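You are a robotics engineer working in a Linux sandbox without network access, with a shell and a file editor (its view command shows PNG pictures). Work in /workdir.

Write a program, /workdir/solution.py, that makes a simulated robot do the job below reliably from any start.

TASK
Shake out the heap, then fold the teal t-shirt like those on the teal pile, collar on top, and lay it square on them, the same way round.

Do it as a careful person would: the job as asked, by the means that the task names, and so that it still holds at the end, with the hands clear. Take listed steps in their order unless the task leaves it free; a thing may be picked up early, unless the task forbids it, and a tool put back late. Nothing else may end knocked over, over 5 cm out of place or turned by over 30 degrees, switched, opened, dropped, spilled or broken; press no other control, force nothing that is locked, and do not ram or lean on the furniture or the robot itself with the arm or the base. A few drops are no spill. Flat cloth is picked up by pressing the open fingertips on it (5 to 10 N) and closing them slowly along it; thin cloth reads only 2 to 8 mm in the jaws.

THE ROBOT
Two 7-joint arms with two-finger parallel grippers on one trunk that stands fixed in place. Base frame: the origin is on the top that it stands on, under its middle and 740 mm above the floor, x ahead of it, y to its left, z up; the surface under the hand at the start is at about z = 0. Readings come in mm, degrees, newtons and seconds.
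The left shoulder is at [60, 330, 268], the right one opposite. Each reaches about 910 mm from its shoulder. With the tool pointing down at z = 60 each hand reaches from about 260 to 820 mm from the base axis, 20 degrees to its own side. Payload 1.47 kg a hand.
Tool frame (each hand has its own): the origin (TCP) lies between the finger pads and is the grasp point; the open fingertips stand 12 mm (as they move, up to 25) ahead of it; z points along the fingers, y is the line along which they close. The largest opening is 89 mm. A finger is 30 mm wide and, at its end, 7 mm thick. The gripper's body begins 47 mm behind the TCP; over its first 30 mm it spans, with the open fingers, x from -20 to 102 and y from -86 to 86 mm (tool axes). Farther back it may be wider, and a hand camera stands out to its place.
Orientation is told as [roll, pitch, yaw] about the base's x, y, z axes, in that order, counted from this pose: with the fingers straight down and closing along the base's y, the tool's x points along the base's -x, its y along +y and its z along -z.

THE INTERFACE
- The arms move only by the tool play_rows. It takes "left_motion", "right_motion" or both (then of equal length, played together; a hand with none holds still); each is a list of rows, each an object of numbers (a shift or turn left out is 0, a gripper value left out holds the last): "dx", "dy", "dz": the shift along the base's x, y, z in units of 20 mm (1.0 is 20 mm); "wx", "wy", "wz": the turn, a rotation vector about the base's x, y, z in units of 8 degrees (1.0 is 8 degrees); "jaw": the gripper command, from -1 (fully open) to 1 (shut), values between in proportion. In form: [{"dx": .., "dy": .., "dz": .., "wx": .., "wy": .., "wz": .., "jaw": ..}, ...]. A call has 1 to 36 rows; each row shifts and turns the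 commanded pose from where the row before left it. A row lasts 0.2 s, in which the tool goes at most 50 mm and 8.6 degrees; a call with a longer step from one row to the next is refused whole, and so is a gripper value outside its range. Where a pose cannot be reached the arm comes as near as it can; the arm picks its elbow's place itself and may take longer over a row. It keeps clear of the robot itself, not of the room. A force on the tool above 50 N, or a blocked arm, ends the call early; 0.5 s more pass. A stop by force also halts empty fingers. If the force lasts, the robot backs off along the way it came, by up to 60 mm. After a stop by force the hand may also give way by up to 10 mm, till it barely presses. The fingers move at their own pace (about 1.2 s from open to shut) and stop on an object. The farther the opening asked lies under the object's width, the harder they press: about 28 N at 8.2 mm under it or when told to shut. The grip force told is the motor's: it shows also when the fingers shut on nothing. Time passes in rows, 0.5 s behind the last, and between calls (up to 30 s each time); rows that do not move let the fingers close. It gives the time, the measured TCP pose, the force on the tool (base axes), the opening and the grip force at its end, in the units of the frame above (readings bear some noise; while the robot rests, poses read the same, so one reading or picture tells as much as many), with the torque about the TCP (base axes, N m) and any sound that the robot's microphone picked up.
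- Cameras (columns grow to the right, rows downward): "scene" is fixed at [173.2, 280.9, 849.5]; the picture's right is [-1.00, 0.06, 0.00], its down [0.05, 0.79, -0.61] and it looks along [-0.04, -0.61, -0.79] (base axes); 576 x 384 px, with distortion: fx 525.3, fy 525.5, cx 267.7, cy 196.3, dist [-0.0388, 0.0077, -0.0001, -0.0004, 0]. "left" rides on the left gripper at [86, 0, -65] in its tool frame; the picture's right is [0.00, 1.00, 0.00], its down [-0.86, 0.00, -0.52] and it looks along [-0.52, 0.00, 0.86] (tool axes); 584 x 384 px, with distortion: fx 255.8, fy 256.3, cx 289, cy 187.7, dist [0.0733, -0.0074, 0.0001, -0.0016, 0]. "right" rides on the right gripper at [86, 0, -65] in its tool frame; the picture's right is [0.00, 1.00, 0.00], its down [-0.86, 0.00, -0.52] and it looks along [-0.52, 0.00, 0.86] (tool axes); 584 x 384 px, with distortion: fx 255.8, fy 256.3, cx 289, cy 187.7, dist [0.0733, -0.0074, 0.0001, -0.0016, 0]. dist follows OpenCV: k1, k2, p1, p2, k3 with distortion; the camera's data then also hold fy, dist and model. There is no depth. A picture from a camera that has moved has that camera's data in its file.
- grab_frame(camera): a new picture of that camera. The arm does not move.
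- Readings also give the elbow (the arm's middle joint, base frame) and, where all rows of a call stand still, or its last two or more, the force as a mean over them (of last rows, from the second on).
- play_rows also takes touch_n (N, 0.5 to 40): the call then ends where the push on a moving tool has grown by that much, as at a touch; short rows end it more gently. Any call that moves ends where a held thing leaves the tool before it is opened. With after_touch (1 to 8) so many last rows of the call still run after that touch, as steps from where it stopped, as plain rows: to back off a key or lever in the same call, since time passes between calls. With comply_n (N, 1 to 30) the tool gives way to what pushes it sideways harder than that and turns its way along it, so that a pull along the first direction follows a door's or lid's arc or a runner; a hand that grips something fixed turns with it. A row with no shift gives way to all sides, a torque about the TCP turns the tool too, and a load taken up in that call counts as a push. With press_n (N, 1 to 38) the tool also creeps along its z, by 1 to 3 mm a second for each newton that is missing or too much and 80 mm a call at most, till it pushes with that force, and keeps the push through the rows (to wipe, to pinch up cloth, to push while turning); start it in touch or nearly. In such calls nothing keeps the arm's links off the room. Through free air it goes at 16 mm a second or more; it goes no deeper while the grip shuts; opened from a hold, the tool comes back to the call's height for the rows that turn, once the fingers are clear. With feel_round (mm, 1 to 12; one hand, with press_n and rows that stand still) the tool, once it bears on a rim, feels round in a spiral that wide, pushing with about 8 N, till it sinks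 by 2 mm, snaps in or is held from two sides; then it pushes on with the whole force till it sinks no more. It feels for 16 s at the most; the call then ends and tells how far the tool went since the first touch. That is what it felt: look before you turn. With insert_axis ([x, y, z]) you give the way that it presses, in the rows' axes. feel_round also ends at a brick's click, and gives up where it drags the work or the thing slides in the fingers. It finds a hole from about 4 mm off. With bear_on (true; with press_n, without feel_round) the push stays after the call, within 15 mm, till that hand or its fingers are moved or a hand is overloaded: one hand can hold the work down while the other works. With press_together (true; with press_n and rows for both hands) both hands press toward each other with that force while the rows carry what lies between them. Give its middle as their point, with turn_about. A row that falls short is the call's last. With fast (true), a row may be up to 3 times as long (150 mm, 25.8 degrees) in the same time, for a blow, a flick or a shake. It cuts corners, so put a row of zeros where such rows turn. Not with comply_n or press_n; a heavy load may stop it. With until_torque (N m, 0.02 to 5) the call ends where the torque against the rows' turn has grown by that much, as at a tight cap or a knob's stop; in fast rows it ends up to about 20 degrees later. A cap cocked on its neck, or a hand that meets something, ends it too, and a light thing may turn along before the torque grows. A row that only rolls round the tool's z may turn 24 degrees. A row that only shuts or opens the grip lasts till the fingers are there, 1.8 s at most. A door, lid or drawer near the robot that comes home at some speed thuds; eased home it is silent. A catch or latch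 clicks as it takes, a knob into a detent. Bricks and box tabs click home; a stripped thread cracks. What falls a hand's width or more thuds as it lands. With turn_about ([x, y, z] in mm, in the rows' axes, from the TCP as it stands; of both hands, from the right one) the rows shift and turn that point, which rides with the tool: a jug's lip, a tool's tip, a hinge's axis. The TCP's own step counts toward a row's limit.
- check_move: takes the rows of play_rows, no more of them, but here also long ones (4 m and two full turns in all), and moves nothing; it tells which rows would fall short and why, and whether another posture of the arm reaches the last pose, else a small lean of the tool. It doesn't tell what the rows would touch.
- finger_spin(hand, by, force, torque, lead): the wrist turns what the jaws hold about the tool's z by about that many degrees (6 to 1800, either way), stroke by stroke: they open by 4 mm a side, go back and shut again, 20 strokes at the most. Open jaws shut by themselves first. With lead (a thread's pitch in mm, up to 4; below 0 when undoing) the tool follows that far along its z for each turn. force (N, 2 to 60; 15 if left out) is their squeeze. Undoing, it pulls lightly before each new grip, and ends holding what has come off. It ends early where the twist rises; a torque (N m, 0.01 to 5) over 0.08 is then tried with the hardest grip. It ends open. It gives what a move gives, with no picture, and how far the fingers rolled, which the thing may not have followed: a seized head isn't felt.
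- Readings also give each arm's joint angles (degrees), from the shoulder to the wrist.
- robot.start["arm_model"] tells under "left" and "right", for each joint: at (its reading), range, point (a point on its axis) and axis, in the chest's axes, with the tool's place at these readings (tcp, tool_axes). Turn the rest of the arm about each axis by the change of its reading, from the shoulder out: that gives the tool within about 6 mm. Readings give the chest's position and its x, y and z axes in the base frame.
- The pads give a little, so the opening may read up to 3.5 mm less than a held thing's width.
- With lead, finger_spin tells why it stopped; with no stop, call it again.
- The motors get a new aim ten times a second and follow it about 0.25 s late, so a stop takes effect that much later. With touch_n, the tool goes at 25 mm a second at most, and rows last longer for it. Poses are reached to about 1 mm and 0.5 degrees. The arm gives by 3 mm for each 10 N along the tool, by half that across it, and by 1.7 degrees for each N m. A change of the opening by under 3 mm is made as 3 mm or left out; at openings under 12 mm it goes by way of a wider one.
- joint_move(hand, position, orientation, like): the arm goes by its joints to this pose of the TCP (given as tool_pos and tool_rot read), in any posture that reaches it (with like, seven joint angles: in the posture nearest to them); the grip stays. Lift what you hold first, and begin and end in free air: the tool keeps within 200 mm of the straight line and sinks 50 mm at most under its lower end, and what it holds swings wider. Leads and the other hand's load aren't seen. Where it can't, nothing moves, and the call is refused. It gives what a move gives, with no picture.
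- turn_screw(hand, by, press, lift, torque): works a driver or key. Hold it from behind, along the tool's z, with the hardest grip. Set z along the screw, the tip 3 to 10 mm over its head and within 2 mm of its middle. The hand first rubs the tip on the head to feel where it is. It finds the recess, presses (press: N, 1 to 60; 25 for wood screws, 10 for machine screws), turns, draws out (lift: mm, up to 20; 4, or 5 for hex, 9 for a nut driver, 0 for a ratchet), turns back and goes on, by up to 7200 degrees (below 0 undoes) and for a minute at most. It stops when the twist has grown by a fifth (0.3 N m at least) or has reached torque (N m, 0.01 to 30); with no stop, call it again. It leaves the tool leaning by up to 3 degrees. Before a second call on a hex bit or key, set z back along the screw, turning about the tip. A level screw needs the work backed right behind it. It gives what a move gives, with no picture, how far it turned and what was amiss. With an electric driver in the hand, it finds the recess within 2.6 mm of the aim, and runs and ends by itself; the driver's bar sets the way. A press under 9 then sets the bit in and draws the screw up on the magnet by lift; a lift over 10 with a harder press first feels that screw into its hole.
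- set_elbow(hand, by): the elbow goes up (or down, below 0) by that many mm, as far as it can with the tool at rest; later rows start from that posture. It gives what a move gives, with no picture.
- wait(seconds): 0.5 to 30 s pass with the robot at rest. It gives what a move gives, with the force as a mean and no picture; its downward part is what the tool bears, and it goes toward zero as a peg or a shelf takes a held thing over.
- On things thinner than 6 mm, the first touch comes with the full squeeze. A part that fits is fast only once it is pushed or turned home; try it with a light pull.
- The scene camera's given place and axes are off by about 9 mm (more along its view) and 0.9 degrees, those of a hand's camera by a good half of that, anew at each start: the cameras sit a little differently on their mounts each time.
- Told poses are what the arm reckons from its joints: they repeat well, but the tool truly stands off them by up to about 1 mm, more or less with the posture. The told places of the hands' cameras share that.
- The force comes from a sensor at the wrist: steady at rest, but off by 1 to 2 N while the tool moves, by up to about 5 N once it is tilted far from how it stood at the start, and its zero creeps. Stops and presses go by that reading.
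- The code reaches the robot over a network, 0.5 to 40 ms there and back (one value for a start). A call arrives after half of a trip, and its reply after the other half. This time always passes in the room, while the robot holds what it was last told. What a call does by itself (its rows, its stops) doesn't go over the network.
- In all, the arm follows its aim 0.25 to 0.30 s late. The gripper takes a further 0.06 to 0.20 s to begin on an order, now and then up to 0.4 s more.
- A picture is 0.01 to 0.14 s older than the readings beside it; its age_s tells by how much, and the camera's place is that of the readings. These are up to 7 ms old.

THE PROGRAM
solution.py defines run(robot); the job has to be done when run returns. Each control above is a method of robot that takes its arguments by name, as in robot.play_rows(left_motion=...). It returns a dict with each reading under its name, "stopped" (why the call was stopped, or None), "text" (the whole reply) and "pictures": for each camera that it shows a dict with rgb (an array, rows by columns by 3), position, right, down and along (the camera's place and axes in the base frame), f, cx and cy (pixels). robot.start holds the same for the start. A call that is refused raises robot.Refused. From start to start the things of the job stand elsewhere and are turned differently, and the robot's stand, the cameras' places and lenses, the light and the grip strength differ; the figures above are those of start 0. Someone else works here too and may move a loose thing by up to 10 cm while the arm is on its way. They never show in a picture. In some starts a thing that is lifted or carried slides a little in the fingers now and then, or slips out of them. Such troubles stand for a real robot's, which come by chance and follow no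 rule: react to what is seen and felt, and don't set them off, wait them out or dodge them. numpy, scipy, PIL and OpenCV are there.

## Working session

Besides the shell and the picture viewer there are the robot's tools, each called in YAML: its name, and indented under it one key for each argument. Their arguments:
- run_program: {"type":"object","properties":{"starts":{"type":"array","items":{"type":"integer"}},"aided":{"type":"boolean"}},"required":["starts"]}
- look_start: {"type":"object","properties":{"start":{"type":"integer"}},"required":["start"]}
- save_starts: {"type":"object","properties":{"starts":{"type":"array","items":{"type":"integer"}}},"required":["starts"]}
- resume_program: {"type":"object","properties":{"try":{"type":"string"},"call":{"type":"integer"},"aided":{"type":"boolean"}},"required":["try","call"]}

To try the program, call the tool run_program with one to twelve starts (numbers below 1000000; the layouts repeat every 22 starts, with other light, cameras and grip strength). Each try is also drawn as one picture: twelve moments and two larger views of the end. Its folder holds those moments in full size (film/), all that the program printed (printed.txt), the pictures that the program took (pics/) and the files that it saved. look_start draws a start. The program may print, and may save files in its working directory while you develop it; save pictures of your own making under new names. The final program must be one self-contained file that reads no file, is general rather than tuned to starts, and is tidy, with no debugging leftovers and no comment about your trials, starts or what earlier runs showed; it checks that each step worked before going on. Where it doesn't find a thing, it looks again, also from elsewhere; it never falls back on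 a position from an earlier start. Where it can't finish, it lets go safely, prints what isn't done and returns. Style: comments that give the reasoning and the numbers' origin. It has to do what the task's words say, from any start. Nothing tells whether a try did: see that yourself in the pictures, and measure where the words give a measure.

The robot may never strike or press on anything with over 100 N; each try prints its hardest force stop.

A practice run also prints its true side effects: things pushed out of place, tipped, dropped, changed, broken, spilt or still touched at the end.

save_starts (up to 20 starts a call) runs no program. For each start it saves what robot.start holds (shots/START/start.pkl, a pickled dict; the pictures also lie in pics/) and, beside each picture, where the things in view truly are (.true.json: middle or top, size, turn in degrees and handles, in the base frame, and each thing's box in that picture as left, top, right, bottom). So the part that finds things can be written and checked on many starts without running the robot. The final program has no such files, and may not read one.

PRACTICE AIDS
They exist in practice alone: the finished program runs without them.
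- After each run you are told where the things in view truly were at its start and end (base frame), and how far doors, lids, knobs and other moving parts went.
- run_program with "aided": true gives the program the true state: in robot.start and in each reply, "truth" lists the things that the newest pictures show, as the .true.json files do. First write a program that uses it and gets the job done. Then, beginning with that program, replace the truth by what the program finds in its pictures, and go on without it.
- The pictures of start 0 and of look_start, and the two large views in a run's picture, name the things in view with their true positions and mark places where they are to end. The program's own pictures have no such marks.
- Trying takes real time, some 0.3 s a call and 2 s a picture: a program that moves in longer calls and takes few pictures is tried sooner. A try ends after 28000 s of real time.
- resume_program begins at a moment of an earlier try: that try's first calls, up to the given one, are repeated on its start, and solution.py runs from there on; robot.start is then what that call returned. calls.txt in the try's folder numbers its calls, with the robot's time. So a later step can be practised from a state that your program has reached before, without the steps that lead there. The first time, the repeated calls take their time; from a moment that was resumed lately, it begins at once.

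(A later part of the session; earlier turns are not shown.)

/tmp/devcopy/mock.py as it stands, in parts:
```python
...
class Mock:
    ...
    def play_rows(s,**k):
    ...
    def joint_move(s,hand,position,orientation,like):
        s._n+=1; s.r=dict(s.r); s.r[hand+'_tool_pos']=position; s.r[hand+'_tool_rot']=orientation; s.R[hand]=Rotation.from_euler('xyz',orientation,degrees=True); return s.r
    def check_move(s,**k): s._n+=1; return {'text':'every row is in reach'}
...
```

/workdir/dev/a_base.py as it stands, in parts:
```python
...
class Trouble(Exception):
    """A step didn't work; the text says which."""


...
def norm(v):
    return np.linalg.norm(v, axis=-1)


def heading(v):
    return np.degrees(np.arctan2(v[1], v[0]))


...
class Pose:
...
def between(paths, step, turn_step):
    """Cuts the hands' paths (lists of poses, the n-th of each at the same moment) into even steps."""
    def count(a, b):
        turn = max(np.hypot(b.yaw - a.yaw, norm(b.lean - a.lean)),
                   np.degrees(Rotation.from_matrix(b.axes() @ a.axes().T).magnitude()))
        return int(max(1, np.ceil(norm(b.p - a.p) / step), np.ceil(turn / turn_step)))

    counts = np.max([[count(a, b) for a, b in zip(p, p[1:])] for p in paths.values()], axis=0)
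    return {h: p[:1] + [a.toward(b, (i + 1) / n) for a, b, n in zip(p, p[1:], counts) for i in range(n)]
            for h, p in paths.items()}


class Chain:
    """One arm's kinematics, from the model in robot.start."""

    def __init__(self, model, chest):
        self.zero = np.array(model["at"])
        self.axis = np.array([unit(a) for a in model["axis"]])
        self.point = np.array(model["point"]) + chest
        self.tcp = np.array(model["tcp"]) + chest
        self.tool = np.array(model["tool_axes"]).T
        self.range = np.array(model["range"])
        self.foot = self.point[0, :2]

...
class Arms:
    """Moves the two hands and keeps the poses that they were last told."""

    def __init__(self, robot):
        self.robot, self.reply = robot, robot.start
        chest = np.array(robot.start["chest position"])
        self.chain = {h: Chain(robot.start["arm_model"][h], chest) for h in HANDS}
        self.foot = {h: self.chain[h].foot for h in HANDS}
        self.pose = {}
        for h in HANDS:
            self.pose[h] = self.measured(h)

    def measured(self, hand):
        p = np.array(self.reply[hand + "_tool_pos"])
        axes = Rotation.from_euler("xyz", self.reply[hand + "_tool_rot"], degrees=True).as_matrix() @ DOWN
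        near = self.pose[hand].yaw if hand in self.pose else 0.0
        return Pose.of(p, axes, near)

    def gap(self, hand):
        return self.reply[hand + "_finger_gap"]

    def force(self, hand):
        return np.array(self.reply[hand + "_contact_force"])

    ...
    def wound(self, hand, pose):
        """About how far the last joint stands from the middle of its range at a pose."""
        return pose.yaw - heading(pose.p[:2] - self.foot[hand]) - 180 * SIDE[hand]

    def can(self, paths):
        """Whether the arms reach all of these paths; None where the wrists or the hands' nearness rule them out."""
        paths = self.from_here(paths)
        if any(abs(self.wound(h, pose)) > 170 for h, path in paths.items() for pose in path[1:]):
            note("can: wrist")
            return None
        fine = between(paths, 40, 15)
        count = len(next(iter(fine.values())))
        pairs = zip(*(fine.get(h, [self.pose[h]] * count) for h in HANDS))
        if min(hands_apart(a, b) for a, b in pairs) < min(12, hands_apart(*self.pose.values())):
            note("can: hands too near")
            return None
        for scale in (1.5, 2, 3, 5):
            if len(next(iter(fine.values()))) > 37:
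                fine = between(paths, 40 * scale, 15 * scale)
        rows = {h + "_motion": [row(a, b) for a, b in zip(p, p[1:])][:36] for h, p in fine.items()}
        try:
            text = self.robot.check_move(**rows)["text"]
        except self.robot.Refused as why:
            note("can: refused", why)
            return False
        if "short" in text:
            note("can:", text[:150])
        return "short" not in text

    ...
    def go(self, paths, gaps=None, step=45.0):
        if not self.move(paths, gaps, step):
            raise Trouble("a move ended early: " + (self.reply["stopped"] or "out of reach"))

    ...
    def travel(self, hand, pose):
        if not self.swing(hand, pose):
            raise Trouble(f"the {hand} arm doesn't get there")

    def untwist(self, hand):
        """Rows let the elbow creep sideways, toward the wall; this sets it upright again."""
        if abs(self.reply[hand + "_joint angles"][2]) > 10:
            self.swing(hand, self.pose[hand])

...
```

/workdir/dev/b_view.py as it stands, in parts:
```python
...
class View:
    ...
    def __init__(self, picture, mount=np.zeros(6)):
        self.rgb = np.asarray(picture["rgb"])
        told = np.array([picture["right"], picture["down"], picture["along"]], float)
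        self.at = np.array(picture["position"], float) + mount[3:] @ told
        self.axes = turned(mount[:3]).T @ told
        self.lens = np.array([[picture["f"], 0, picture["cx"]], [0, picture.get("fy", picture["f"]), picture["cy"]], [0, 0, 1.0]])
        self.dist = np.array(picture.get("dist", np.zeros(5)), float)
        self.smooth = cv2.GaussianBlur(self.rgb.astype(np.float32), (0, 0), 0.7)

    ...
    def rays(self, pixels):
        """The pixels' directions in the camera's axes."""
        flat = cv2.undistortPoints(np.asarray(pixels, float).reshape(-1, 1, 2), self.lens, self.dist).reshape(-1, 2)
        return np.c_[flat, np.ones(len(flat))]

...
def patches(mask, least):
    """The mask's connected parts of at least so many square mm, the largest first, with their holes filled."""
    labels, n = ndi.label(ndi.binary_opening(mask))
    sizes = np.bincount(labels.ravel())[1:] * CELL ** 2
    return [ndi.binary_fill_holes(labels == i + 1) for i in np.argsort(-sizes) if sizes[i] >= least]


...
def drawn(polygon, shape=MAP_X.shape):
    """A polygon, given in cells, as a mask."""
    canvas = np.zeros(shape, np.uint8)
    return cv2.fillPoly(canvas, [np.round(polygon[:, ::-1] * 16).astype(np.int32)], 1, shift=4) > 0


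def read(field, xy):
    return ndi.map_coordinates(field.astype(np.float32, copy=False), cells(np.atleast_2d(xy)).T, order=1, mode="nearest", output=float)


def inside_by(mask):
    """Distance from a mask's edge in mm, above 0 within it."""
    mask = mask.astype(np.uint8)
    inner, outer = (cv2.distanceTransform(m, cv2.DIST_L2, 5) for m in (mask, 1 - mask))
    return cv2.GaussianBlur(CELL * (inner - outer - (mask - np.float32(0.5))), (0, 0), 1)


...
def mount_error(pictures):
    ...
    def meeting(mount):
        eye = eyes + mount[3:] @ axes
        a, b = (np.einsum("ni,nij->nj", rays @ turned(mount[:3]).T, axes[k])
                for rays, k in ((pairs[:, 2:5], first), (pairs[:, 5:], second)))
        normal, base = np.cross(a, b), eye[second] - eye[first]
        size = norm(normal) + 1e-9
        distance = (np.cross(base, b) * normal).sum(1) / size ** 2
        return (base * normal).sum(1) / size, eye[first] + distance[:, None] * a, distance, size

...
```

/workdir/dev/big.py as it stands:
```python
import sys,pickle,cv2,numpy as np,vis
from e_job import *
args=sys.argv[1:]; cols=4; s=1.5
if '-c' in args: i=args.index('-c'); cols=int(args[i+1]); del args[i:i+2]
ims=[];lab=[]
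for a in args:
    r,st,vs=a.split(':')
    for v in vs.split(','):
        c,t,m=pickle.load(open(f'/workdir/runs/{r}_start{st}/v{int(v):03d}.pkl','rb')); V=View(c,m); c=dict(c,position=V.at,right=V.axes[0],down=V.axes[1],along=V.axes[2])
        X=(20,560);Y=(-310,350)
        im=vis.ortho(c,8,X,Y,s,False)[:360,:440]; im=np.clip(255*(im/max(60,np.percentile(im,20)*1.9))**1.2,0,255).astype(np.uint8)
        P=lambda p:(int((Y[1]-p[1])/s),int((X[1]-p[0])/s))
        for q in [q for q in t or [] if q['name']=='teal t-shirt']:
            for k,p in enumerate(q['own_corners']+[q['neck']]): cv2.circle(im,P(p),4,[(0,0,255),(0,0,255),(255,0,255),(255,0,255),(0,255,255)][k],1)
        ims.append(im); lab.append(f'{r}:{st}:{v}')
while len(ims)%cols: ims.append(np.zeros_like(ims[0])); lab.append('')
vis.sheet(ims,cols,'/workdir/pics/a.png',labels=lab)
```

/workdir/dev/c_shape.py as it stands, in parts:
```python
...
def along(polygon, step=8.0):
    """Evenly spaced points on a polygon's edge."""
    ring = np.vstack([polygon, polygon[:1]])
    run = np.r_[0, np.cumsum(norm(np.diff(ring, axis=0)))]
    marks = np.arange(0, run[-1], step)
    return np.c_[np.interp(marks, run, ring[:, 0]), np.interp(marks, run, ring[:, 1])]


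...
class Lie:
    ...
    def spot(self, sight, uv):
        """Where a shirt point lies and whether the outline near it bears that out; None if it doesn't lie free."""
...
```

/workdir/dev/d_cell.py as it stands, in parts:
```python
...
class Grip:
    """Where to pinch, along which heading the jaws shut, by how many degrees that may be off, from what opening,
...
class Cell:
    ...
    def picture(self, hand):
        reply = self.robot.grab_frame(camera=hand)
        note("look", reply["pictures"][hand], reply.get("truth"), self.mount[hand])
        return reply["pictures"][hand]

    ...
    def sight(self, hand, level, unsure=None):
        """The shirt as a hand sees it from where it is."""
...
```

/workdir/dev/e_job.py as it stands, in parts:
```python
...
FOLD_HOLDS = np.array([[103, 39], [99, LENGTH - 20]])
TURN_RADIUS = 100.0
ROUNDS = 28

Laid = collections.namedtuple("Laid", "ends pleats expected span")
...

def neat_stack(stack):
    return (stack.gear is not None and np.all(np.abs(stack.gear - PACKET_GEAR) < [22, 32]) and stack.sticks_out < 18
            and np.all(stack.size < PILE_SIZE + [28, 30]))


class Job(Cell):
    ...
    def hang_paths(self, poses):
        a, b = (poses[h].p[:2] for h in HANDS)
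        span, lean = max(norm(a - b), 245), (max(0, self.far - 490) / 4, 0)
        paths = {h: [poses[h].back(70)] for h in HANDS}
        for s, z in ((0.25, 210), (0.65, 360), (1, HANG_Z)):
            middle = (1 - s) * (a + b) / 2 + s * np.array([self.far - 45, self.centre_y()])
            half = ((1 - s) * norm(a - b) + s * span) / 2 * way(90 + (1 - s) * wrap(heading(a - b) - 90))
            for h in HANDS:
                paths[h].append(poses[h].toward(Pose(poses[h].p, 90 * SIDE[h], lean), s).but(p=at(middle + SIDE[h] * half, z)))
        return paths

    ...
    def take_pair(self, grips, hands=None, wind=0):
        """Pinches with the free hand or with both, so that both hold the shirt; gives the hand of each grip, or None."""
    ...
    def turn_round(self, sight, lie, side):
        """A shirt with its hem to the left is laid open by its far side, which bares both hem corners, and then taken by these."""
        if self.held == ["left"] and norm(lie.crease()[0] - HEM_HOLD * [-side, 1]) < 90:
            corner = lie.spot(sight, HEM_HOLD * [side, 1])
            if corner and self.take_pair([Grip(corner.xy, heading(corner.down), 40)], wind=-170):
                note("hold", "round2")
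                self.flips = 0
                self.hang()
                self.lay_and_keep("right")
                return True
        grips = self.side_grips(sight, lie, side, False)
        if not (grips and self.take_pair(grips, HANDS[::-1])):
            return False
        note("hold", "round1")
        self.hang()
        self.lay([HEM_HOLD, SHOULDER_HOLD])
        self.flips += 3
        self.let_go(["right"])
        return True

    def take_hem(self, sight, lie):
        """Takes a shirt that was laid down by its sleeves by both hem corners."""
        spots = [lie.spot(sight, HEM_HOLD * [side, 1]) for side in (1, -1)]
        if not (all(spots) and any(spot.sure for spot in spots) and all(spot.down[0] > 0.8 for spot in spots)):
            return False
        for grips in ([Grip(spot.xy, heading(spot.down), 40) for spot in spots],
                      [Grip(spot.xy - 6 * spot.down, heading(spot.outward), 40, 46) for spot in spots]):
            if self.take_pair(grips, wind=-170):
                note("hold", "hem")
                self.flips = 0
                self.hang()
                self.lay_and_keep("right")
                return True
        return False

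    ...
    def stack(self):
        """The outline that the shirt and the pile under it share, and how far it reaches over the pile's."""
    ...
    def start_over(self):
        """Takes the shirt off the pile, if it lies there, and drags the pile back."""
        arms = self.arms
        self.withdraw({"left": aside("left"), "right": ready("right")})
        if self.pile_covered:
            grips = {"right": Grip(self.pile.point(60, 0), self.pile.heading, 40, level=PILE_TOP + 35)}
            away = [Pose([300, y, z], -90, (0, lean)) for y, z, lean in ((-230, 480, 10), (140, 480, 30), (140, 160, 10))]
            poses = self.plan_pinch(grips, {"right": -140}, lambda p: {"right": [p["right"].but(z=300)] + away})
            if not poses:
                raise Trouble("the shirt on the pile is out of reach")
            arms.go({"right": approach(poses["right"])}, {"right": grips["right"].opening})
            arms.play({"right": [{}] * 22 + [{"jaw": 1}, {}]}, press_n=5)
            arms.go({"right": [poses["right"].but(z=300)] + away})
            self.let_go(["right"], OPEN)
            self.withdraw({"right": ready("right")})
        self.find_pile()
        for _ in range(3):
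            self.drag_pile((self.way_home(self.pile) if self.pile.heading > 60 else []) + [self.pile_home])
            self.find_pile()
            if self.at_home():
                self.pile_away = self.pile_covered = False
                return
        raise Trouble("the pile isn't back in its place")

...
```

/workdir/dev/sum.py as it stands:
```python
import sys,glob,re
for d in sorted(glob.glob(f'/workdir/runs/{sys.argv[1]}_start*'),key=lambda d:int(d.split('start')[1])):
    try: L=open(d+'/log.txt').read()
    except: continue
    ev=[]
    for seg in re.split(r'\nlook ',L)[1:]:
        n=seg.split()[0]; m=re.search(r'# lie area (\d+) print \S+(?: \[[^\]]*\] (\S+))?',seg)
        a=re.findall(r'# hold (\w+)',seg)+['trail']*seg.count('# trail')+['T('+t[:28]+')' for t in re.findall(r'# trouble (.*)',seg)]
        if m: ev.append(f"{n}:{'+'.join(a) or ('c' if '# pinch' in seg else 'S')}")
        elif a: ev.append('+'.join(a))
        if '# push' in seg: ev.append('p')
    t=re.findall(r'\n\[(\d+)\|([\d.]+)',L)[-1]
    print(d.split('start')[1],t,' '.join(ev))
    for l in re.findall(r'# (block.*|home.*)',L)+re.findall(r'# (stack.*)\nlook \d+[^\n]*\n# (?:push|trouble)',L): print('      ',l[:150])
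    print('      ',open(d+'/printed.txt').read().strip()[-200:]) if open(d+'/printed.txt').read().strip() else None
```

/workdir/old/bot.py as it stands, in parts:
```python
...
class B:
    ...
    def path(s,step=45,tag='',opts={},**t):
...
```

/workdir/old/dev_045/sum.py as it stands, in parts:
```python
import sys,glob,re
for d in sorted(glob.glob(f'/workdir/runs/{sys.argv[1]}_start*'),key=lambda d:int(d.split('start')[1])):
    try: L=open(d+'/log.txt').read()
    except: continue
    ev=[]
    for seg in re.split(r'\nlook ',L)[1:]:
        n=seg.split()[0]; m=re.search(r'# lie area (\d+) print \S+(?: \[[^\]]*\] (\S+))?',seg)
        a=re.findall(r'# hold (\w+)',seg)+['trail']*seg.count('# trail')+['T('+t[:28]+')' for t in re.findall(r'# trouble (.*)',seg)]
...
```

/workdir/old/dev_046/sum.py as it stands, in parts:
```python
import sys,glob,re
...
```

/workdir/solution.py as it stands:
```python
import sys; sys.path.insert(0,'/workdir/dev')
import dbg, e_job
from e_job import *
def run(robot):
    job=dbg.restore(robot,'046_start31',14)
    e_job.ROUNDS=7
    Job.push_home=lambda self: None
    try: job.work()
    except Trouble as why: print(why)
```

```bash
cd /workdir/dev; python - <<'E'
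def sub(f,a,b):
    s=open(f).read(); assert s.count(a)==1,(f,a,s.count(a)); open(f,'w').write(s.replace(a,b))
f='e_job.py'
sub(f,'''        for grips in ([Grip(spot.xy, heading(spot.down), 40) for spot in spots],
                      [Grip(spot.xy - 6 * spot.down, heading(spot.outward), 40, 46) for spot in spots]):
            if self.take_pair(grips, wind=-170):
''','''        left, right = sorted(spots, key=lambda spot: -spot.xy[1])
        for grips in ([Grip(left.xy, heading(left.down), 40), kept_corner_grip(right)],
                      [Grip(spot.xy - 6 * spot.down, heading(spot.outward), 40, 46) for spot in (left, right)]):
            if self.take_pair(grips, HANDS, HEM_WIND):
''')
sub(f,'''[Grip(corner.xy, heading(corner.down), 40)], wind=-170):''','''[Grip(corner.xy, heading(corner.down), 40)], wind=HEM_WIND):''')
sub(f,'''def neat_stack(stack):''','''def kept_corner_grip(spot):
    return Grip(spot.xy, heading(spot.down) + 45, 24)


def neat_stack(stack):''')
sub(f,'TURN_RADIUS = 100.0\n','TURN_RADIUS = 100.0\nHEM_WIND = -135.0\n')
sub(f,'span, lean = max(norm(a - b), 245)','span, lean = max(norm(a - b) - 20, 245)')
E
cd /workdir; sed -i 's/ROUNDS=7/ROUNDS=4/' solution.py
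```

```text
(no output)
```

resume_program:
  try: "046_start31"
  call: 64
  aided: true

```text
start 31: the program ran to its end; ended at 250 s after 58 calls; force stops 0; side effects: bed towel was pushed out of place; fair tee is still touched; picture: runs/049_start31/film.png
truly, at the start (base frame, mm): teal t-shirt middle [210.0, -127.0, 36.0], its own corners (two of the hem, then the upper outer ends) [[137.0, -123.0, 3.0], [222.0, -106.0, 20.0], [226.0, -228.0, 1.0], [156.0, -50.0, 1.0]], the middle of its top edge [303.0, -175.0, 3.0], 17% lying open; folded teal t-shirt middle [266.0, -506.0, 31.0], turned -98.0 degrees; folded teal t-shirt middle [275.0, -511.0, 10.0], turned -100.0 degrees; towel middle [437.0, -29.0, 27.0], its own corners [[377.0, -28.0, 1.0], [439.0, -98.0, 19.0], [374.0, -50.0, 50.0], [443.0, 95.0, 1.0]], 22% lying open; winder leaflet middle [635.0, -243.0, 133.0], turned -90.0 degrees; box leaflet middle [635.0, 207.0, 133.0], turned -90.0 degrees
truly, at the end (base frame, mm): teal t-shirt middle [329.0, 2.0, 7.0], its own corners (two of the hem, then the upper outer ends) [[420.0, -280.0, 2.0], [175.0, -190.0, 18.0], [171.0, 201.0, 26.0], [448.0, 28.0, 1.0]], the middle of its top edge [396.0, 200.0, 2.0], 78% lying open; towel middle [379.0, 447.0, 18.0], its own corners [[291.0, 497.0, 1.0], [348.0, 365.0, 14.0], [332.0, 420.0, 25.0], [417.0, 569.0, 1.0]], 27% lying open; folded teal t-shirt middle [275.0, -511.0, 10.0], turned -100.0 degrees; folded teal t-shirt middle [266.0, -506.0, 31.0], turned -98.0 degrees
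the shirt didn't come to lie folded on the pile
```

```bash
cd /workdir/dev; python sum.py 049; grep -E "^# (pinch|lay|stack|block)" ../runs/049_start31/log.txt | cut -c1-170; python big.py 049:31:15,16,17 -c 3; sed -n '/^# hold hem/,/^# lay/p' ../runs/049_start31/log.txt | cut -c1-130
```

```text
31 ('487', '249.8') 15:shoulder 16:flip 17:c
       the shirt didn't come to lie folded on the pile
# pinch {'left': <[501. 104.  35.] 103 [  5. -21.]>, 'right': <[ 468. -192.   31.] -231 [-0.  0.]>}
# lay 260.8 450.0 90.0 14.69 False
# pinch {'left': <[ 460. -106.   31.] 0 [0. 0.]>}
# lay 376.91 392.07 133.24 0.0 True
# pinch {'left': <[281. 201.  31.] 91 [-0.  0.]>, 'right': <[ 286. -195.   31.] -89 [ 0. -0.]>}
# lay 404.1 366.26 159.06 0.0 True
# pinch {'left': <[449.  73.  31.] -4 [ 0. -0.]>, 'right': <[ 304. -229.   31.] -57 [ 0. -0.]>}
# lay 371.5 350.0 175.31 0.0 False
# hold hem
[75|146.8|c10] play 22 {}
     l <[488. 136. 532.] 90 [11. -0.]> F [-0.3, -4.5, -0.5] gap 3.1 28.3 [24, 3, 3, 65, -5, 102, -64]
     r <[ 489. -135.  533.] -90 [12.  0.]> F [0.1, 3.9, -0.7] gap 4.7 9.0 [-14, 3, 44, 66, -8, 102, -63]
[79|147.9|c11] play 34 {'touch_n': 1.5}
     l <[488. 137. 533.] 90 [11. -1.]> F [-0.4, -4.2, -0.6] gap 3.1 28.1 [24, 2, 3, 65, -5, 102, -64]
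     r <[ 488. -135.  534.] -89 [12.  1.]> F [-0.1, 3.9, -0.4] gap 4.7 8.6 [-15, 3, 44, 66, -7, 102, -64]
[81|148.7|c12] play 1 {}
     l <[489. 131. 533.] 90 [11. -0.]> F [-0.1, -2.1, -0.4] gap 3.1 28.0 [24, 3, 4, 64, -6, 103, -64]
     r <[ 489. -130.  534.] -90 [12.  0.]> F [-0.1, 1.7, -0.2] gap 4.3 8.4 [-13, 4, 45, 64, -9, 103, -62]
[90|150.8|c13] play 7 {'fast': True}
     l <[489. 132. 534.] 90 [11. -0.]> F [-0.2, -2.6, -0.5] gap 3.1 27.9 [23, 3, 5, 64, -6, 102, -64]
     r <[ 489. -129.  534.] -90 [12.  0.]> F [-0.2, 1.5, -0.6] gap 4.7 8.4 [-13, 4, 45, 64, -9, 103, -61]
# lay 260.8 450.0 90.0 14.69 False
```

View /workdir/pics/a.png

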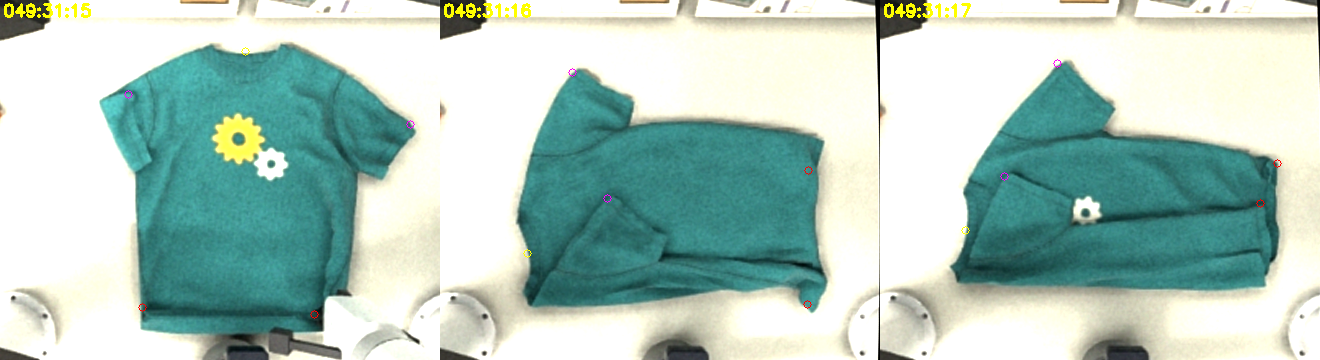

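```bash
mkdir -p /workdir/fin; cp -r /workdir/dev /workdir/old/dev_049; cd /workdir/fin; cat > p1.py <<'E'
"""Shakes out the teal t-shirt, folds it and lays it on the teal pile.

The table is too shallow to spread the shirt out, so gravity does the smoothing: the hands pinch two points, hang the
shirt from them, draw it taut, shake it and lay it down again. Each round looks from above and picks a better pair:

  1. corners of the outline, as long as it isn't known which part of the shirt they are;
  2. once a model of the shirt fits the outline, the hem and then the hem and shoulder of one side, which leaves the
     shirt lying across the table with its collar to the left;
  3. the ends of the line where one side is to be folded under. Laid down to and fro from that hold, the shirt becomes
     a strip as wide as the pile, with both sides underneath and the print on top.

A folded shirt would fall open if two pinches carried it. So the pile is dragged to the strip's hem, the strip is
folded in half onto it, and the two are pushed back to the pile's place. Whatever doesn't pass its check is done anew.
A towel that lies in the way is parked, and put back at the end.

Lengths are in mm and angles in degrees, in the base frame: x is away from the robot, y to its left.
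"""
import collections
import itertools

import cv2
import numpy as np
from scipy import ndimage as ndi
from scipy.optimize import least_squares
from scipy.spatial.transform import Rotation


class Trouble(Exception):
    """A step didn't work; the text says which."""


# ---------------------------------------------------------------------------------------------------------- geometry

UP = np.array([0.0, 0.0, 1.0])
DOWN = np.diag([-1.0, 1.0, -1.0])  # the tool's axes at roll, pitch and yaw 0


def norm(v):
    return np.linalg.norm(v, axis=-1)


def unit(v):
    v = np.asarray(v, float)
    return v / max(norm(v), 1e-9)


def heading(v):
    return np.degrees(np.arctan2(v[1], v[0]))


def way(angle):
    return np.array([np.cos(np.radians(angle)), np.sin(np.radians(angle))])


def wrap(angle):
    return (angle + 180.0) % 360.0 - 180.0


def at(xy, z):
    return np.array([xy[0], xy[1], z], float)


def turned(rotvec):
    return Rotation.from_rotvec(rotvec, degrees=True).as_matrix()


def rotation(angle):
    c, s = way(angle)
    return np.array([[c, -s], [s, c]])


def along(polygon, step=8.0):
    """Evenly spaced points on a polygon's edge."""
    ring = np.vstack([polygon, polygon[:1]])
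    length = np.r_[0, np.cumsum(norm(np.diff(ring, axis=0)))]
    marks = np.arange(0, length[-1], step)
    return np.c_[np.interp(marks, length, ring[:, 0]), np.interp(marks, length, ring[:, 1])]


class Pose:
    """A tool pose: place, yaw and lean.

    The yaw isn't wrapped, so that a path knows which way the wrist winds. The lean is a level vector that says to
    where, and by how many degrees, the fingers swing from straight down.
    """

    def __init__(self, p, yaw, lean=(0.0, 0.0)):
        self.p, self.yaw, self.lean = np.array(p, float), float(yaw), np.array(lean, float)

    @staticmethod
    def of(p, axes, near_yaw):
        z = axes[:, 2]
        lean = unit(z[:2]) * np.degrees(np.arccos(np.clip(-z[2], -1, 1)))
        y = (turned([-lean[1], lean[0], 0]) @ axes)[:, 1]
        return Pose(p, near_yaw + wrap(heading(y) - 90 - near_yaw), lean)

    def axes(self):
        return turned([self.lean[1], -self.lean[0], 0]) @ turned([0, 0, self.yaw]) @ DOWN

    def but(self, p=None, z=None, lean=None, by=(0, 0, 0)):
        pose = Pose(self.p if p is None else p, self.yaw, self.lean if lean is None else lean)
        if z is not None:
            pose.p[2] = z
        pose.p += by
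        return pose

    def back(self, distance):
        return self.but(by=-distance * self.axes()[:, 2])

    def points(self, in_tool):
        return self.p + np.asarray(in_tool, float) @ self.axes().T

    def toward(self, other, s):
        return Pose(self.p + s * (other.p - self.p), self.yaw + s * (other.yaw - self.yaw),
                    self.lean + s * (other.lean - self.lean))


# -------------------------------------------------------------------------------------------------------------- arms

HANDS = ("left", "right")
SIDE = {"left": 1, "right": -1}
OTHER = {"left": "right", "right": "left"}
OPEN = 88.8  # the fingers' largest opening
EMPTY = 1.2  # an opening under this holds nothing; thin cloth reads 2 to 8
MOST_ROWS = 36

# The hand as balls (x, y, z, radius in the tool's axes): fingers, two knuckles, camera, motor, flange and wrist.
BALLS = np.array([[0, 0, -10, 25], [0, 42, -68, 34], [0, -42, -68, 34], [72, 0, -72, 34], [0, 0, -120, 52],
                  [0, 0, -190, 50], [0, 0, -265, 60.0]])


def hands_apart(a, b):
    centres = [pose.points(BALLS[:, :3]) for pose in (a, b)]
    return (norm(centres[0][:, None] - centres[1]) - BALLS[:, 3] - BALLS[:, 3:]).min()


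def jaw(gap):
    return float(np.clip(1 - 2 * gap / OPEN, -1, 1))


def row(a, b):
    """The step between two poses in the rows' units of 20 mm and 8 degrees."""
    turn = Rotation.from_matrix(b.axes() @ a.axes().T).as_rotvec(degrees=True)
    return dict(zip(("dx", "dy", "dz", "wx", "wy", "wz"), map(float, np.r_[(b.p - a.p) / 20, turn / 8])))


def in_steps(paths, step, turn_step):
    """Cuts the hands' paths (lists of poses, the n-th of each at the same moment) into even steps."""
    def count(a, b):
        turn = max(np.hypot(b.yaw - a.yaw, norm(b.lean - a.lean)),
                   np.degrees(Rotation.from_matrix(b.axes() @ a.axes().T).magnitude()))
        return int(max(1, np.ceil(norm(b.p - a.p) / step), np.ceil(turn / turn_step)))

    counts = np.max([[count(a, b) for a, b in zip(p, p[1:])] for p in paths.values()], axis=0)
    return {h: p[:1] + [a.toward(b, (i + 1) / n) for a, b, n in zip(p, p[1:], counts) for i in range(n)]
            for h, p in paths.items()}


class Chain:
    """One arm's kinematics, from the model in robot.start."""

    def __init__(self, model, chest):
        self.zero = np.array(model["at"])
        self.axis = np.array([unit(a) for a in model["axis"]])
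        self.point = np.array(model["point"]) + chest
        self.tcp = np.array(model["tcp"]) + chest
        self.tool = np.array(model["tool_axes"]).T
        self.range = np.array(model["range"])
        self.foot = self.point[0, :2]  # where the arm's column stands on the table

    def forward(self, q):
        turn, shift, axes, points = np.eye(3), np.zeros(3), [], []
        for a, p, r in zip(self.axis, self.point, turned(self.axis * (q - self.zero)[:, None])):
            axes.append(turn @ a)
            points.append(turn @ p + shift)
            shift, turn = shift + turn @ (p - r @ p), turn @ r
        return turn @ self.tcp + shift, turn @ self.tool, np.array(axes), np.array(points)

    def inverse(self, pose):
        """Joint angles with the elbow up, by damped least squares; the spare freedom keeps the third joint at 0."""
        sense = self.axis[0, 2]
        bearing = heading(pose.p[:2] - self.foot)
        q = np.array([sense * bearing, -20, 0, 120, 0, 80, -sense * wrap(pose.yaw - bearing - 180)])
        for _ in range(60):
            p, axes, spin, points = self.forward(q)
            turn = Rotation.from_matrix(pose.axes() @ axes.T).as_rotvec()
            miss = np.r_[pose.p - p, 200 * turn, -50 * np.radians(q[2])]
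            jacobian = np.vstack([np.cross(spin, p - points).T, 200 * spin.T, 50 * np.eye(7)[2]])
            step = np.linalg.solve(jacobian.T @ jacobian + 50 * np.eye(7), jacobian.T @ miss)
            q = np.clip(q + np.degrees(step * 0.25 / max(0.25, np.abs(step).max())), *self.range.T)
        return q


class Arms:
    """Moves the two hands and keeps the poses that they were last told."""

    def __init__(self, robot):
        self.robot, self.reply = robot, robot.start
        chest = np.array(robot.start["chest position"])
        self.chain = {h: Chain(robot.start["arm_model"][h], chest) for h in HANDS}
        self.foot = {h: self.chain[h].foot for h in HANDS}
        self.pose = {h: self.measured(h, 0.0) for h in HANDS}

    def measured(self, hand, near_yaw):
        axes = Rotation.from_euler("xyz", self.reply[hand + "_tool_rot"], degrees=True).as_matrix() @ DOWN
        return Pose.of(self.reply[hand + "_tool_pos"], axes, near_yaw)

    def gap(self, hand):
        return self.reply[hand + "_finger_gap"]

    def span(self):
        return norm(self.pose["left"].p - self.pose["right"].p)

    def wound(self, hand, pose):
        """About how far the last joint stands from the middle of its range at a pose."""
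        return pose.yaw - heading(pose.p[:2] - self.foot[hand]) - 180 * SIDE[hand]

    def play(self, rows, **options):
        """Plays rows; says whether they all ran."""
        self.reply = self.robot.play_rows(**{h + "_motion": r for h, r in rows.items()}, **options)
        done = not self.reply["stopped"] and "out of reach" not in self.reply["text"]
        for h in rows:
            # Rows count from the commanded pose. A loaded arm gives way, so its reading wouldn't tell that pose.
            if not done or "press_n" in options or norm(self.reply[h + "_contact_force"]) < 3:
                self.pose[h] = self.measured(h, self.pose[h].yaw)
        return done

    def fingers(self, gaps):
        self.play({h: [{"jaw": jaw(gap)}] for h, gap in gaps.items()})

    def from_here(self, paths):
        return {h: [self.pose[h]] + (p if isinstance(p, list) else [p]) for h, p in paths.items()}

    def can(self, paths):
        """Whether the arms reach all of these paths; None where the wrists or the hands' nearness rule them out."""
        paths = self.from_here(paths)
        if any(abs(self.wound(h, pose)) > 170 for h, path in paths.items() for pose in path[1:]):
            return None
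        stops = in_steps(paths, 40, 15)
        count = max(map(len, stops.values()))
        pairs = zip(*(stops.get(h, [self.pose[h]] * count) for h in HANDS))
        if min(hands_apart(a, b) for a, b in pairs) < min(12, hands_apart(*self.pose.values())):
            return None
        for scale in (1.5, 2, 3, 5):
            if max(map(len, stops.values())) > MOST_ROWS + 1:
                stops = in_steps(paths, 40 * scale, 15 * scale)
        rows = {h + "_motion": [row(a, b) for a, b in zip(p, p[1:])][:MOST_ROWS] for h, p in stops.items()}
        try:
            return "short" not in self.robot.check_move(**rows)["text"]
        except self.robot.Refused:
            return False

    def move(self, paths, gaps=None, step=45.0, **options):
        """Plays lists of poses, step mm and 8 degrees a row at most; says whether the hands got to the end."""
        stops = in_steps(self.from_here(paths), step, 8.0)
        rows = {h: [row(a, b) for a, b in zip(p, p[1:])] for h, p in stops.items()}
        total = max(map(len, rows.values()))
        for h, gap in (gaps or {}).items():
            rows[h][min(2, total - 1)]["jaw"] = jaw(gap)  # by the third row the fingers are off the cloth
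        for i in range(0, total, MOST_ROWS):
            goals = {h: stops[h][min(i + MOST_ROWS, total)] for h in rows}
            self.pose.update(goals)
            if self.play({h: r[i:i + MOST_ROWS] for h, r in rows.items()}, **options):
                continue
            for h in rows:
                # The reading's yaw is wrapped; the nearest pose of the path tells how far the wrist has wound.
                here = self.pose[h]
                nearest = min(stops[h][i:i + MOST_ROWS + 1],
                              key=lambda stop: norm(stop.p - here.p) + abs(wrap(stop.yaw - here.yaw)))
                here.yaw = nearest.yaw + wrap(here.yaw - nearest.yaw)
            if self.reply["stopped"] or max(norm(self.pose[h].p - goals[h].p) for h in rows) > 8:
                return False
        return True

    def go(self, paths, gaps=None, step=45.0):
        if not self.move(paths, gaps, step):
            raise Trouble("a move ended early: " + (self.reply["stopped"] or "out of reach"))

    def swing(self, hand, pose):
        """Goes by the joints into a posture with the elbow up; says whether it got there.

        Long runs of rows let the elbow creep sideways, and a wall stands close beside the right arm.
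        """
        angles = Rotation.from_matrix(pose.axes() @ DOWN).as_euler("xyz", degrees=True)
        try:
            self.reply = self.robot.joint_move(hand=hand, position=pose.p.tolist(), orientation=angles.tolist(),
                                               like=self.chain[hand].inverse(pose).tolist())
        except self.robot.Refused:
            return self.move({hand: pose})
        self.pose[hand] = self.measured(hand, pose.yaw)
        return not self.reply["stopped"]

    def travel(self, hand, pose):
        if not self.swing(hand, pose):
            raise Trouble(f"the {hand} arm doesn't get there")

    def untwist(self, hand):
        if abs(self.reply[hand + "_joint angles"][2]) > 10:
            self.swing(hand, self.pose[hand])


# ---------------------------------------------------------------------------------------------------------- pictures

# Pictures are redrawn as maps of the table. A cell is about a pixel of a hand's camera from half a metre up.
CELL = 2.0
MAP_X, MAP_Y = np.meshgrid(np.arange(-160, 700, CELL), np.arange(-800, 640, CELL), indexing="ij")
MAP_CORNER = np.array([MAP_X[0, 0], MAP_Y[0, 0]])


class View:
    """A picture with its camera, put right by the mount's error (a turn and a shift in the camera's axes)."""

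    def __init__(self, picture, mount=np.zeros(6)):
        self.rgb = np.asarray(picture["rgb"])
        told = np.array([picture["right"], picture["down"], picture["along"]], float)
        self.eye = np.array(picture["position"], float) + mount[3:] @ told
        self.axes = turned(mount[:3]).T @ told
        self.lens = np.array([[picture["f"], 0, picture["cx"]],
                              [0, picture.get("fy", picture["f"]), picture["cy"]], [0, 0, 1.0]])
        self.dist = np.array(picture.get("dist", np.zeros(5)), float)

    def pixel(self, points):
        c = (np.asarray(points, float) - self.eye) @ self.axes.T
        depth = np.maximum(c[..., 2], 1e-3)
        x, y = c[..., 0] / depth, c[..., 1] / depth
        k1, k2, p1, p2, k3 = self.dist
        r2 = np.minimum(x * x + y * y, 3.0)  # far outside the picture the lens's polynomial would turn back into it
        grow = 1 + r2 * (k1 + r2 * (k2 + r2 * k3))
        u = x * grow + 2 * p1 * x * y + p2 * (r2 + 2 * x * x)
        v = y * grow + p1 * (r2 + 2 * y * y) + 2 * p2 * x * y
        return np.stack([u * self.lens[0, 0] + self.lens[0, 2], v * self.lens[1, 1] + self.lens[1, 2]], -1)

    def rays(self, pixels):
        """The pixels' directions in the camera's axes."""
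        flat = cv2.undistortPoints(np.asarray(pixels, float).reshape(-1, 1, 2), self.lens, self.dist).reshape(-1, 2)
        return np.c_[flat, np.ones(len(flat))]

    def plan(self, z):
        """The picture, less its grain, as a map of the level z; black where it shows nothing."""
        uv = self.pixel(np.dstack([MAP_X, MAP_Y, np.full(MAP_X.shape, z)])).astype(np.float32)
        smooth = cv2.GaussianBlur(self.rgb.astype(np.float32), (0, 0), 0.7)
        return cv2.remap(smooth, uv[..., 0], uv[..., 1], cv2.INTER_LINEAR)


def shared_rays(views):
    """The marks that two of the views both show: the two views' numbers and the mark's ray in each."""
    sift, marks = cv2.SIFT_create(contrastThreshold=0.02, enable_precise_upscale=True), {}
    for i, view in enumerate(views):
        grey = cv2.normalize(cv2.cvtColor(view.rgb, cv2.COLOR_RGB2GRAY), None, 0, 255, cv2.NORM_MINMAX)
        keys, looks = sift.detectAndCompute(grey, None)
        if len(keys) > 1:
            pixels = np.array([key.pt for key in keys])
            marks[i] = pixels, view.rays(pixels), np.sqrt(looks / looks.sum(1, keepdims=True))
    # A match has to be clearly the best (Lowe's ratio). Marks that stay in place are the hand's own fingers.
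    pairs = [(i, j, *marks[i][1][m.queryIdx], *marks[j][1][m.trainIdx]) for i, j in itertools.combinations(marks, 2)
             for m, second in cv2.BFMatcher().knnMatch(marks[i][2], marks[j][2], k=2)
             if m.distance < 0.75 * second.distance and norm(marks[i][0][m.queryIdx] - marks[j][0][m.trainIdx]) > 6]
    pairs = np.array(pairs).reshape(-1, 8)
    return pairs[:, 0].astype(int), pairs[:, 1].astype(int), pairs[:, 2:5], pairs[:, 5:]


def mount_error(pictures):
    """The mount error of a hand's camera that makes the rays of shared marks meet, and the points where they do."""
    views = [View(picture) for picture in pictures]
    first, second, first_rays, second_rays = shared_rays(views)
    eyes, axes = np.array([view.eye for view in views]), np.array([view.axes for view in views])

    def meeting(mount):
        """For each pair of rays: by how much they miss, where, how far from the eye, and the sine between them."""
        eye = eyes + mount[3:] @ axes
        a, b = (np.einsum("ni,nij->nj", rays @ turned(mount[:3]).T, axes[k])
                for rays, k in ((first_rays, first), (second_rays, second)))
        normal, base = np.cross(a, b), eye[second] - eye[first]
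        sine = norm(normal) + 1e-9
        distance = (np.cross(base, b) * normal).sum(1) / sine ** 2
        return (base * normal).sum(1) / sine, eye[first] + distance[:, None] * a, distance, sine

    mount = np.zeros(6)
    miss, _, distance, _ = meeting(mount)
    sound = (np.abs(miss) < 40) & (distance > 150) & (distance < 1000)
    for scale in (8, 2, 0.7):  # ever less heed to false matches; the error is held to about 0.5 degrees and 3 mm
        mount = least_squares(lambda m: np.r_[meeting(m)[0][sound], 2 * m[:3], 0.3 * m[3:]], mount,
                              loss="cauchy", f_scale=scale).x
    miss, points, _, sine = meeting(mount)
    return mount, points[sound & (np.abs(miss) < 1.5) & (sine > 0.2)]


def excess(plan, channel, other):
    """How far one colour outweighs another, whatever the light. Greys give about 0; the 20 quiets dark cells."""
    return (plan[..., channel] - plan[..., other]) / (plan[..., channel] + plan[..., other] + 20)


def teal(plan):
    return excess(plan, 1, 0) > 0.2


def orange(plan):
    return excess(plan, 0, 1) > 0.15


def yellow(plan):
    return (excess(plan, 1, 2) > 0.2) & ~orange(plan) & ~teal(plan)


def ball(radius):
    return cv2.getStructuringElement(cv2.MORPH_ELLIPSE, (2 * radius + 1, 2 * radius + 1))


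def shirts(plan):
    """Teal cloth with its print, a yellow gear and a white one.

    The white gear looks like the table and may reach a fold, so within 42 cells of the yellow one bays are bridged.
    """
    cloth = teal(plan)
    gear = yellow(plan) & ndi.binary_dilation(cloth, iterations=12)
    near_gear = ndi.binary_dilation(ndi.binary_opening(gear), iterations=42)
    bridged = cv2.morphologyEx(cloth.astype(np.uint8), cv2.MORPH_CLOSE, ball(15)) > 0
    return cloth | gear | (near_gear & bridged)


def cells(xy):
    return (np.asarray(xy, float) - MAP_CORNER) / CELL


def places(mask):
    return np.c_[MAP_X[mask], MAP_Y[mask]]


def disc(centre, radius):
    return np.hypot(MAP_X - centre[0], MAP_Y - centre[1]) < radius


def drawn(polygon, shape=MAP_X.shape):
    """A polygon, given in cells, as a mask."""
    corners = np.round(polygon[:, ::-1] * 16).astype(np.int32)
    return cv2.fillPoly(np.zeros(shape, np.uint8), [corners], 1, shift=4) > 0


def patches(mask, least):
    """The mask's connected parts of at least so many square mm, the largest first, with their holes filled."""
    labels, _ = ndi.label(ndi.binary_opening(mask))
    sizes = np.bincount(labels.ravel())[1:] * CELL ** 2
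    return [ndi.binary_fill_holes(labels == i + 1) for i in np.argsort(-sizes) if sizes[i] >= least]


def outline(mask):
    rings = cv2.findContours(mask.astype(np.uint8), cv2.RETR_EXTERNAL, cv2.CHAIN_APPROX_NONE)[0]
    return max(rings, key=len)[:, 0, ::-1] * CELL + MAP_CORNER


def read(field, xy):
    where = cells(np.atleast_2d(xy)).T
    return ndi.map_coordinates(field.astype(np.float32, copy=False), where, order=1, mode="nearest", output=float)


def inside_by(mask):
    """Distance from a mask's edge in mm, above 0 within it."""
    mask = mask.astype(np.uint8)
    inner, outer = (cv2.distanceTransform(m, cv2.DIST_L2, 5) for m in (mask, 1 - mask))
    return cv2.GaussianBlur(CELL * (inner - outer - (mask - np.float32(0.5))), (0, 0), 1)


def creases(plan, mask):
    """How much plain cloth's brightness varies over 3 to 10 mm, as a part of it.

    Grain is finer than that and the lighting coarser. Smooth cloth with its seams gives 0.015 to 0.028.
    """
    plain = ndi.binary_erosion(mask & teal(plan), iterations=4)
    if not plain.any():
        return np.inf
    weight, bright = plain.astype(np.float32), np.log(plan[..., 1] + plan[..., 2] + 10)
    fine, coarse = (cv2.GaussianBlur(bright * weight, (0, 0), s)[plain] / cv2.GaussianBlur(weight, (0, 0), s)[plain]
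                    for s in (3 / CELL, 10 / CELL))
    return np.sqrt(np.mean((fine - coarse) ** 2))


E
cat > p2.py <<'E'
# ---------------------------------------------------------------------------------------------------- the open shirt

# Half of the flat shirt, measured on pictures of it: u across from the middle, v down from the neck's two points.
NECK, SHOULDER, CUFF_TOP, CUFF_LOW, ARMPIT, HEM = np.array(
    [[57, 0], [150, 46], [264, 113], [214, 211], [173, 198], [173, 468.0]])
MIDDLE = np.array([0.0, 215.0])  # folds are measured from this point
PRINT = np.array([0.0, 185.0])  # between the two gears
GEAR_V = 162.0  # the yellow gear


def both_sides(half):
    half = np.array(half)
    return np.vstack([[0, 14], half, half[::-1] * [-1, 1]])  # the collar's back dips by 14 mm


SHIRT = both_sides([NECK, SHOULDER, CUFF_TOP, CUFF_LOW, ARMPIT, HEM])
BODY = both_sides([NECK, SHOULDER, ARMPIT, HEM])
EDGE = along(SHIRT, 6)

Corner = collections.namedtuple("Corner", "tip outward sharpness")
Spot = collections.namedtuple("Spot", "xy outward down sure")


class Sight:
    """What a map shows of the shirt; known is where nothing hides or confuses the outline."""

    def __init__(self, plan, mask, known):
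        self.plan, self.mask, self.known = plan, mask, known
        self.field, self.sure = inside_by(mask), inside_by(known)
        self.area = mask.sum() * CELL ** 2
        inner = ndi.binary_erosion(mask, iterations=3)
        light = plan[..., 0] > 1.8 * np.median(plan[mask, 0])  # both gears have far more red in them than the cloth
        self.gear, self.print_ = places(inner & yellow(plan)), places(inner & light & ~teal(plan))
        self.printed = len(self.print_) * CELL ** 2  # the whole print has about 5500 square mm

    def drawn_in(self, xy):
        """The nearest place where a finger, 30 mm wide, stands wholly on the cloth."""
        deep = places(self.field >= 17)
        return xy if read(self.field, xy)[0] >= 17 or not len(deep) else deep[norm(deep - xy).argmin()]

    def peak(self, guess, direction):
        """The point near a guess where the outline peaks in a direction and falls off to both sides, or None."""
        ring = outline(self.mask)
        near = ring[norm(ring - guess) < 45]
        if not len(near):
            return None
        tip = near[(near @ direction).argmax()]
        flanks = ring[np.abs(norm(ring - tip) - 26) < 4]
        return tip if np.all((tip - flanks) @ direction > 3) and read(self.sure, tip)[0] > 10 else None

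    def corners(self):
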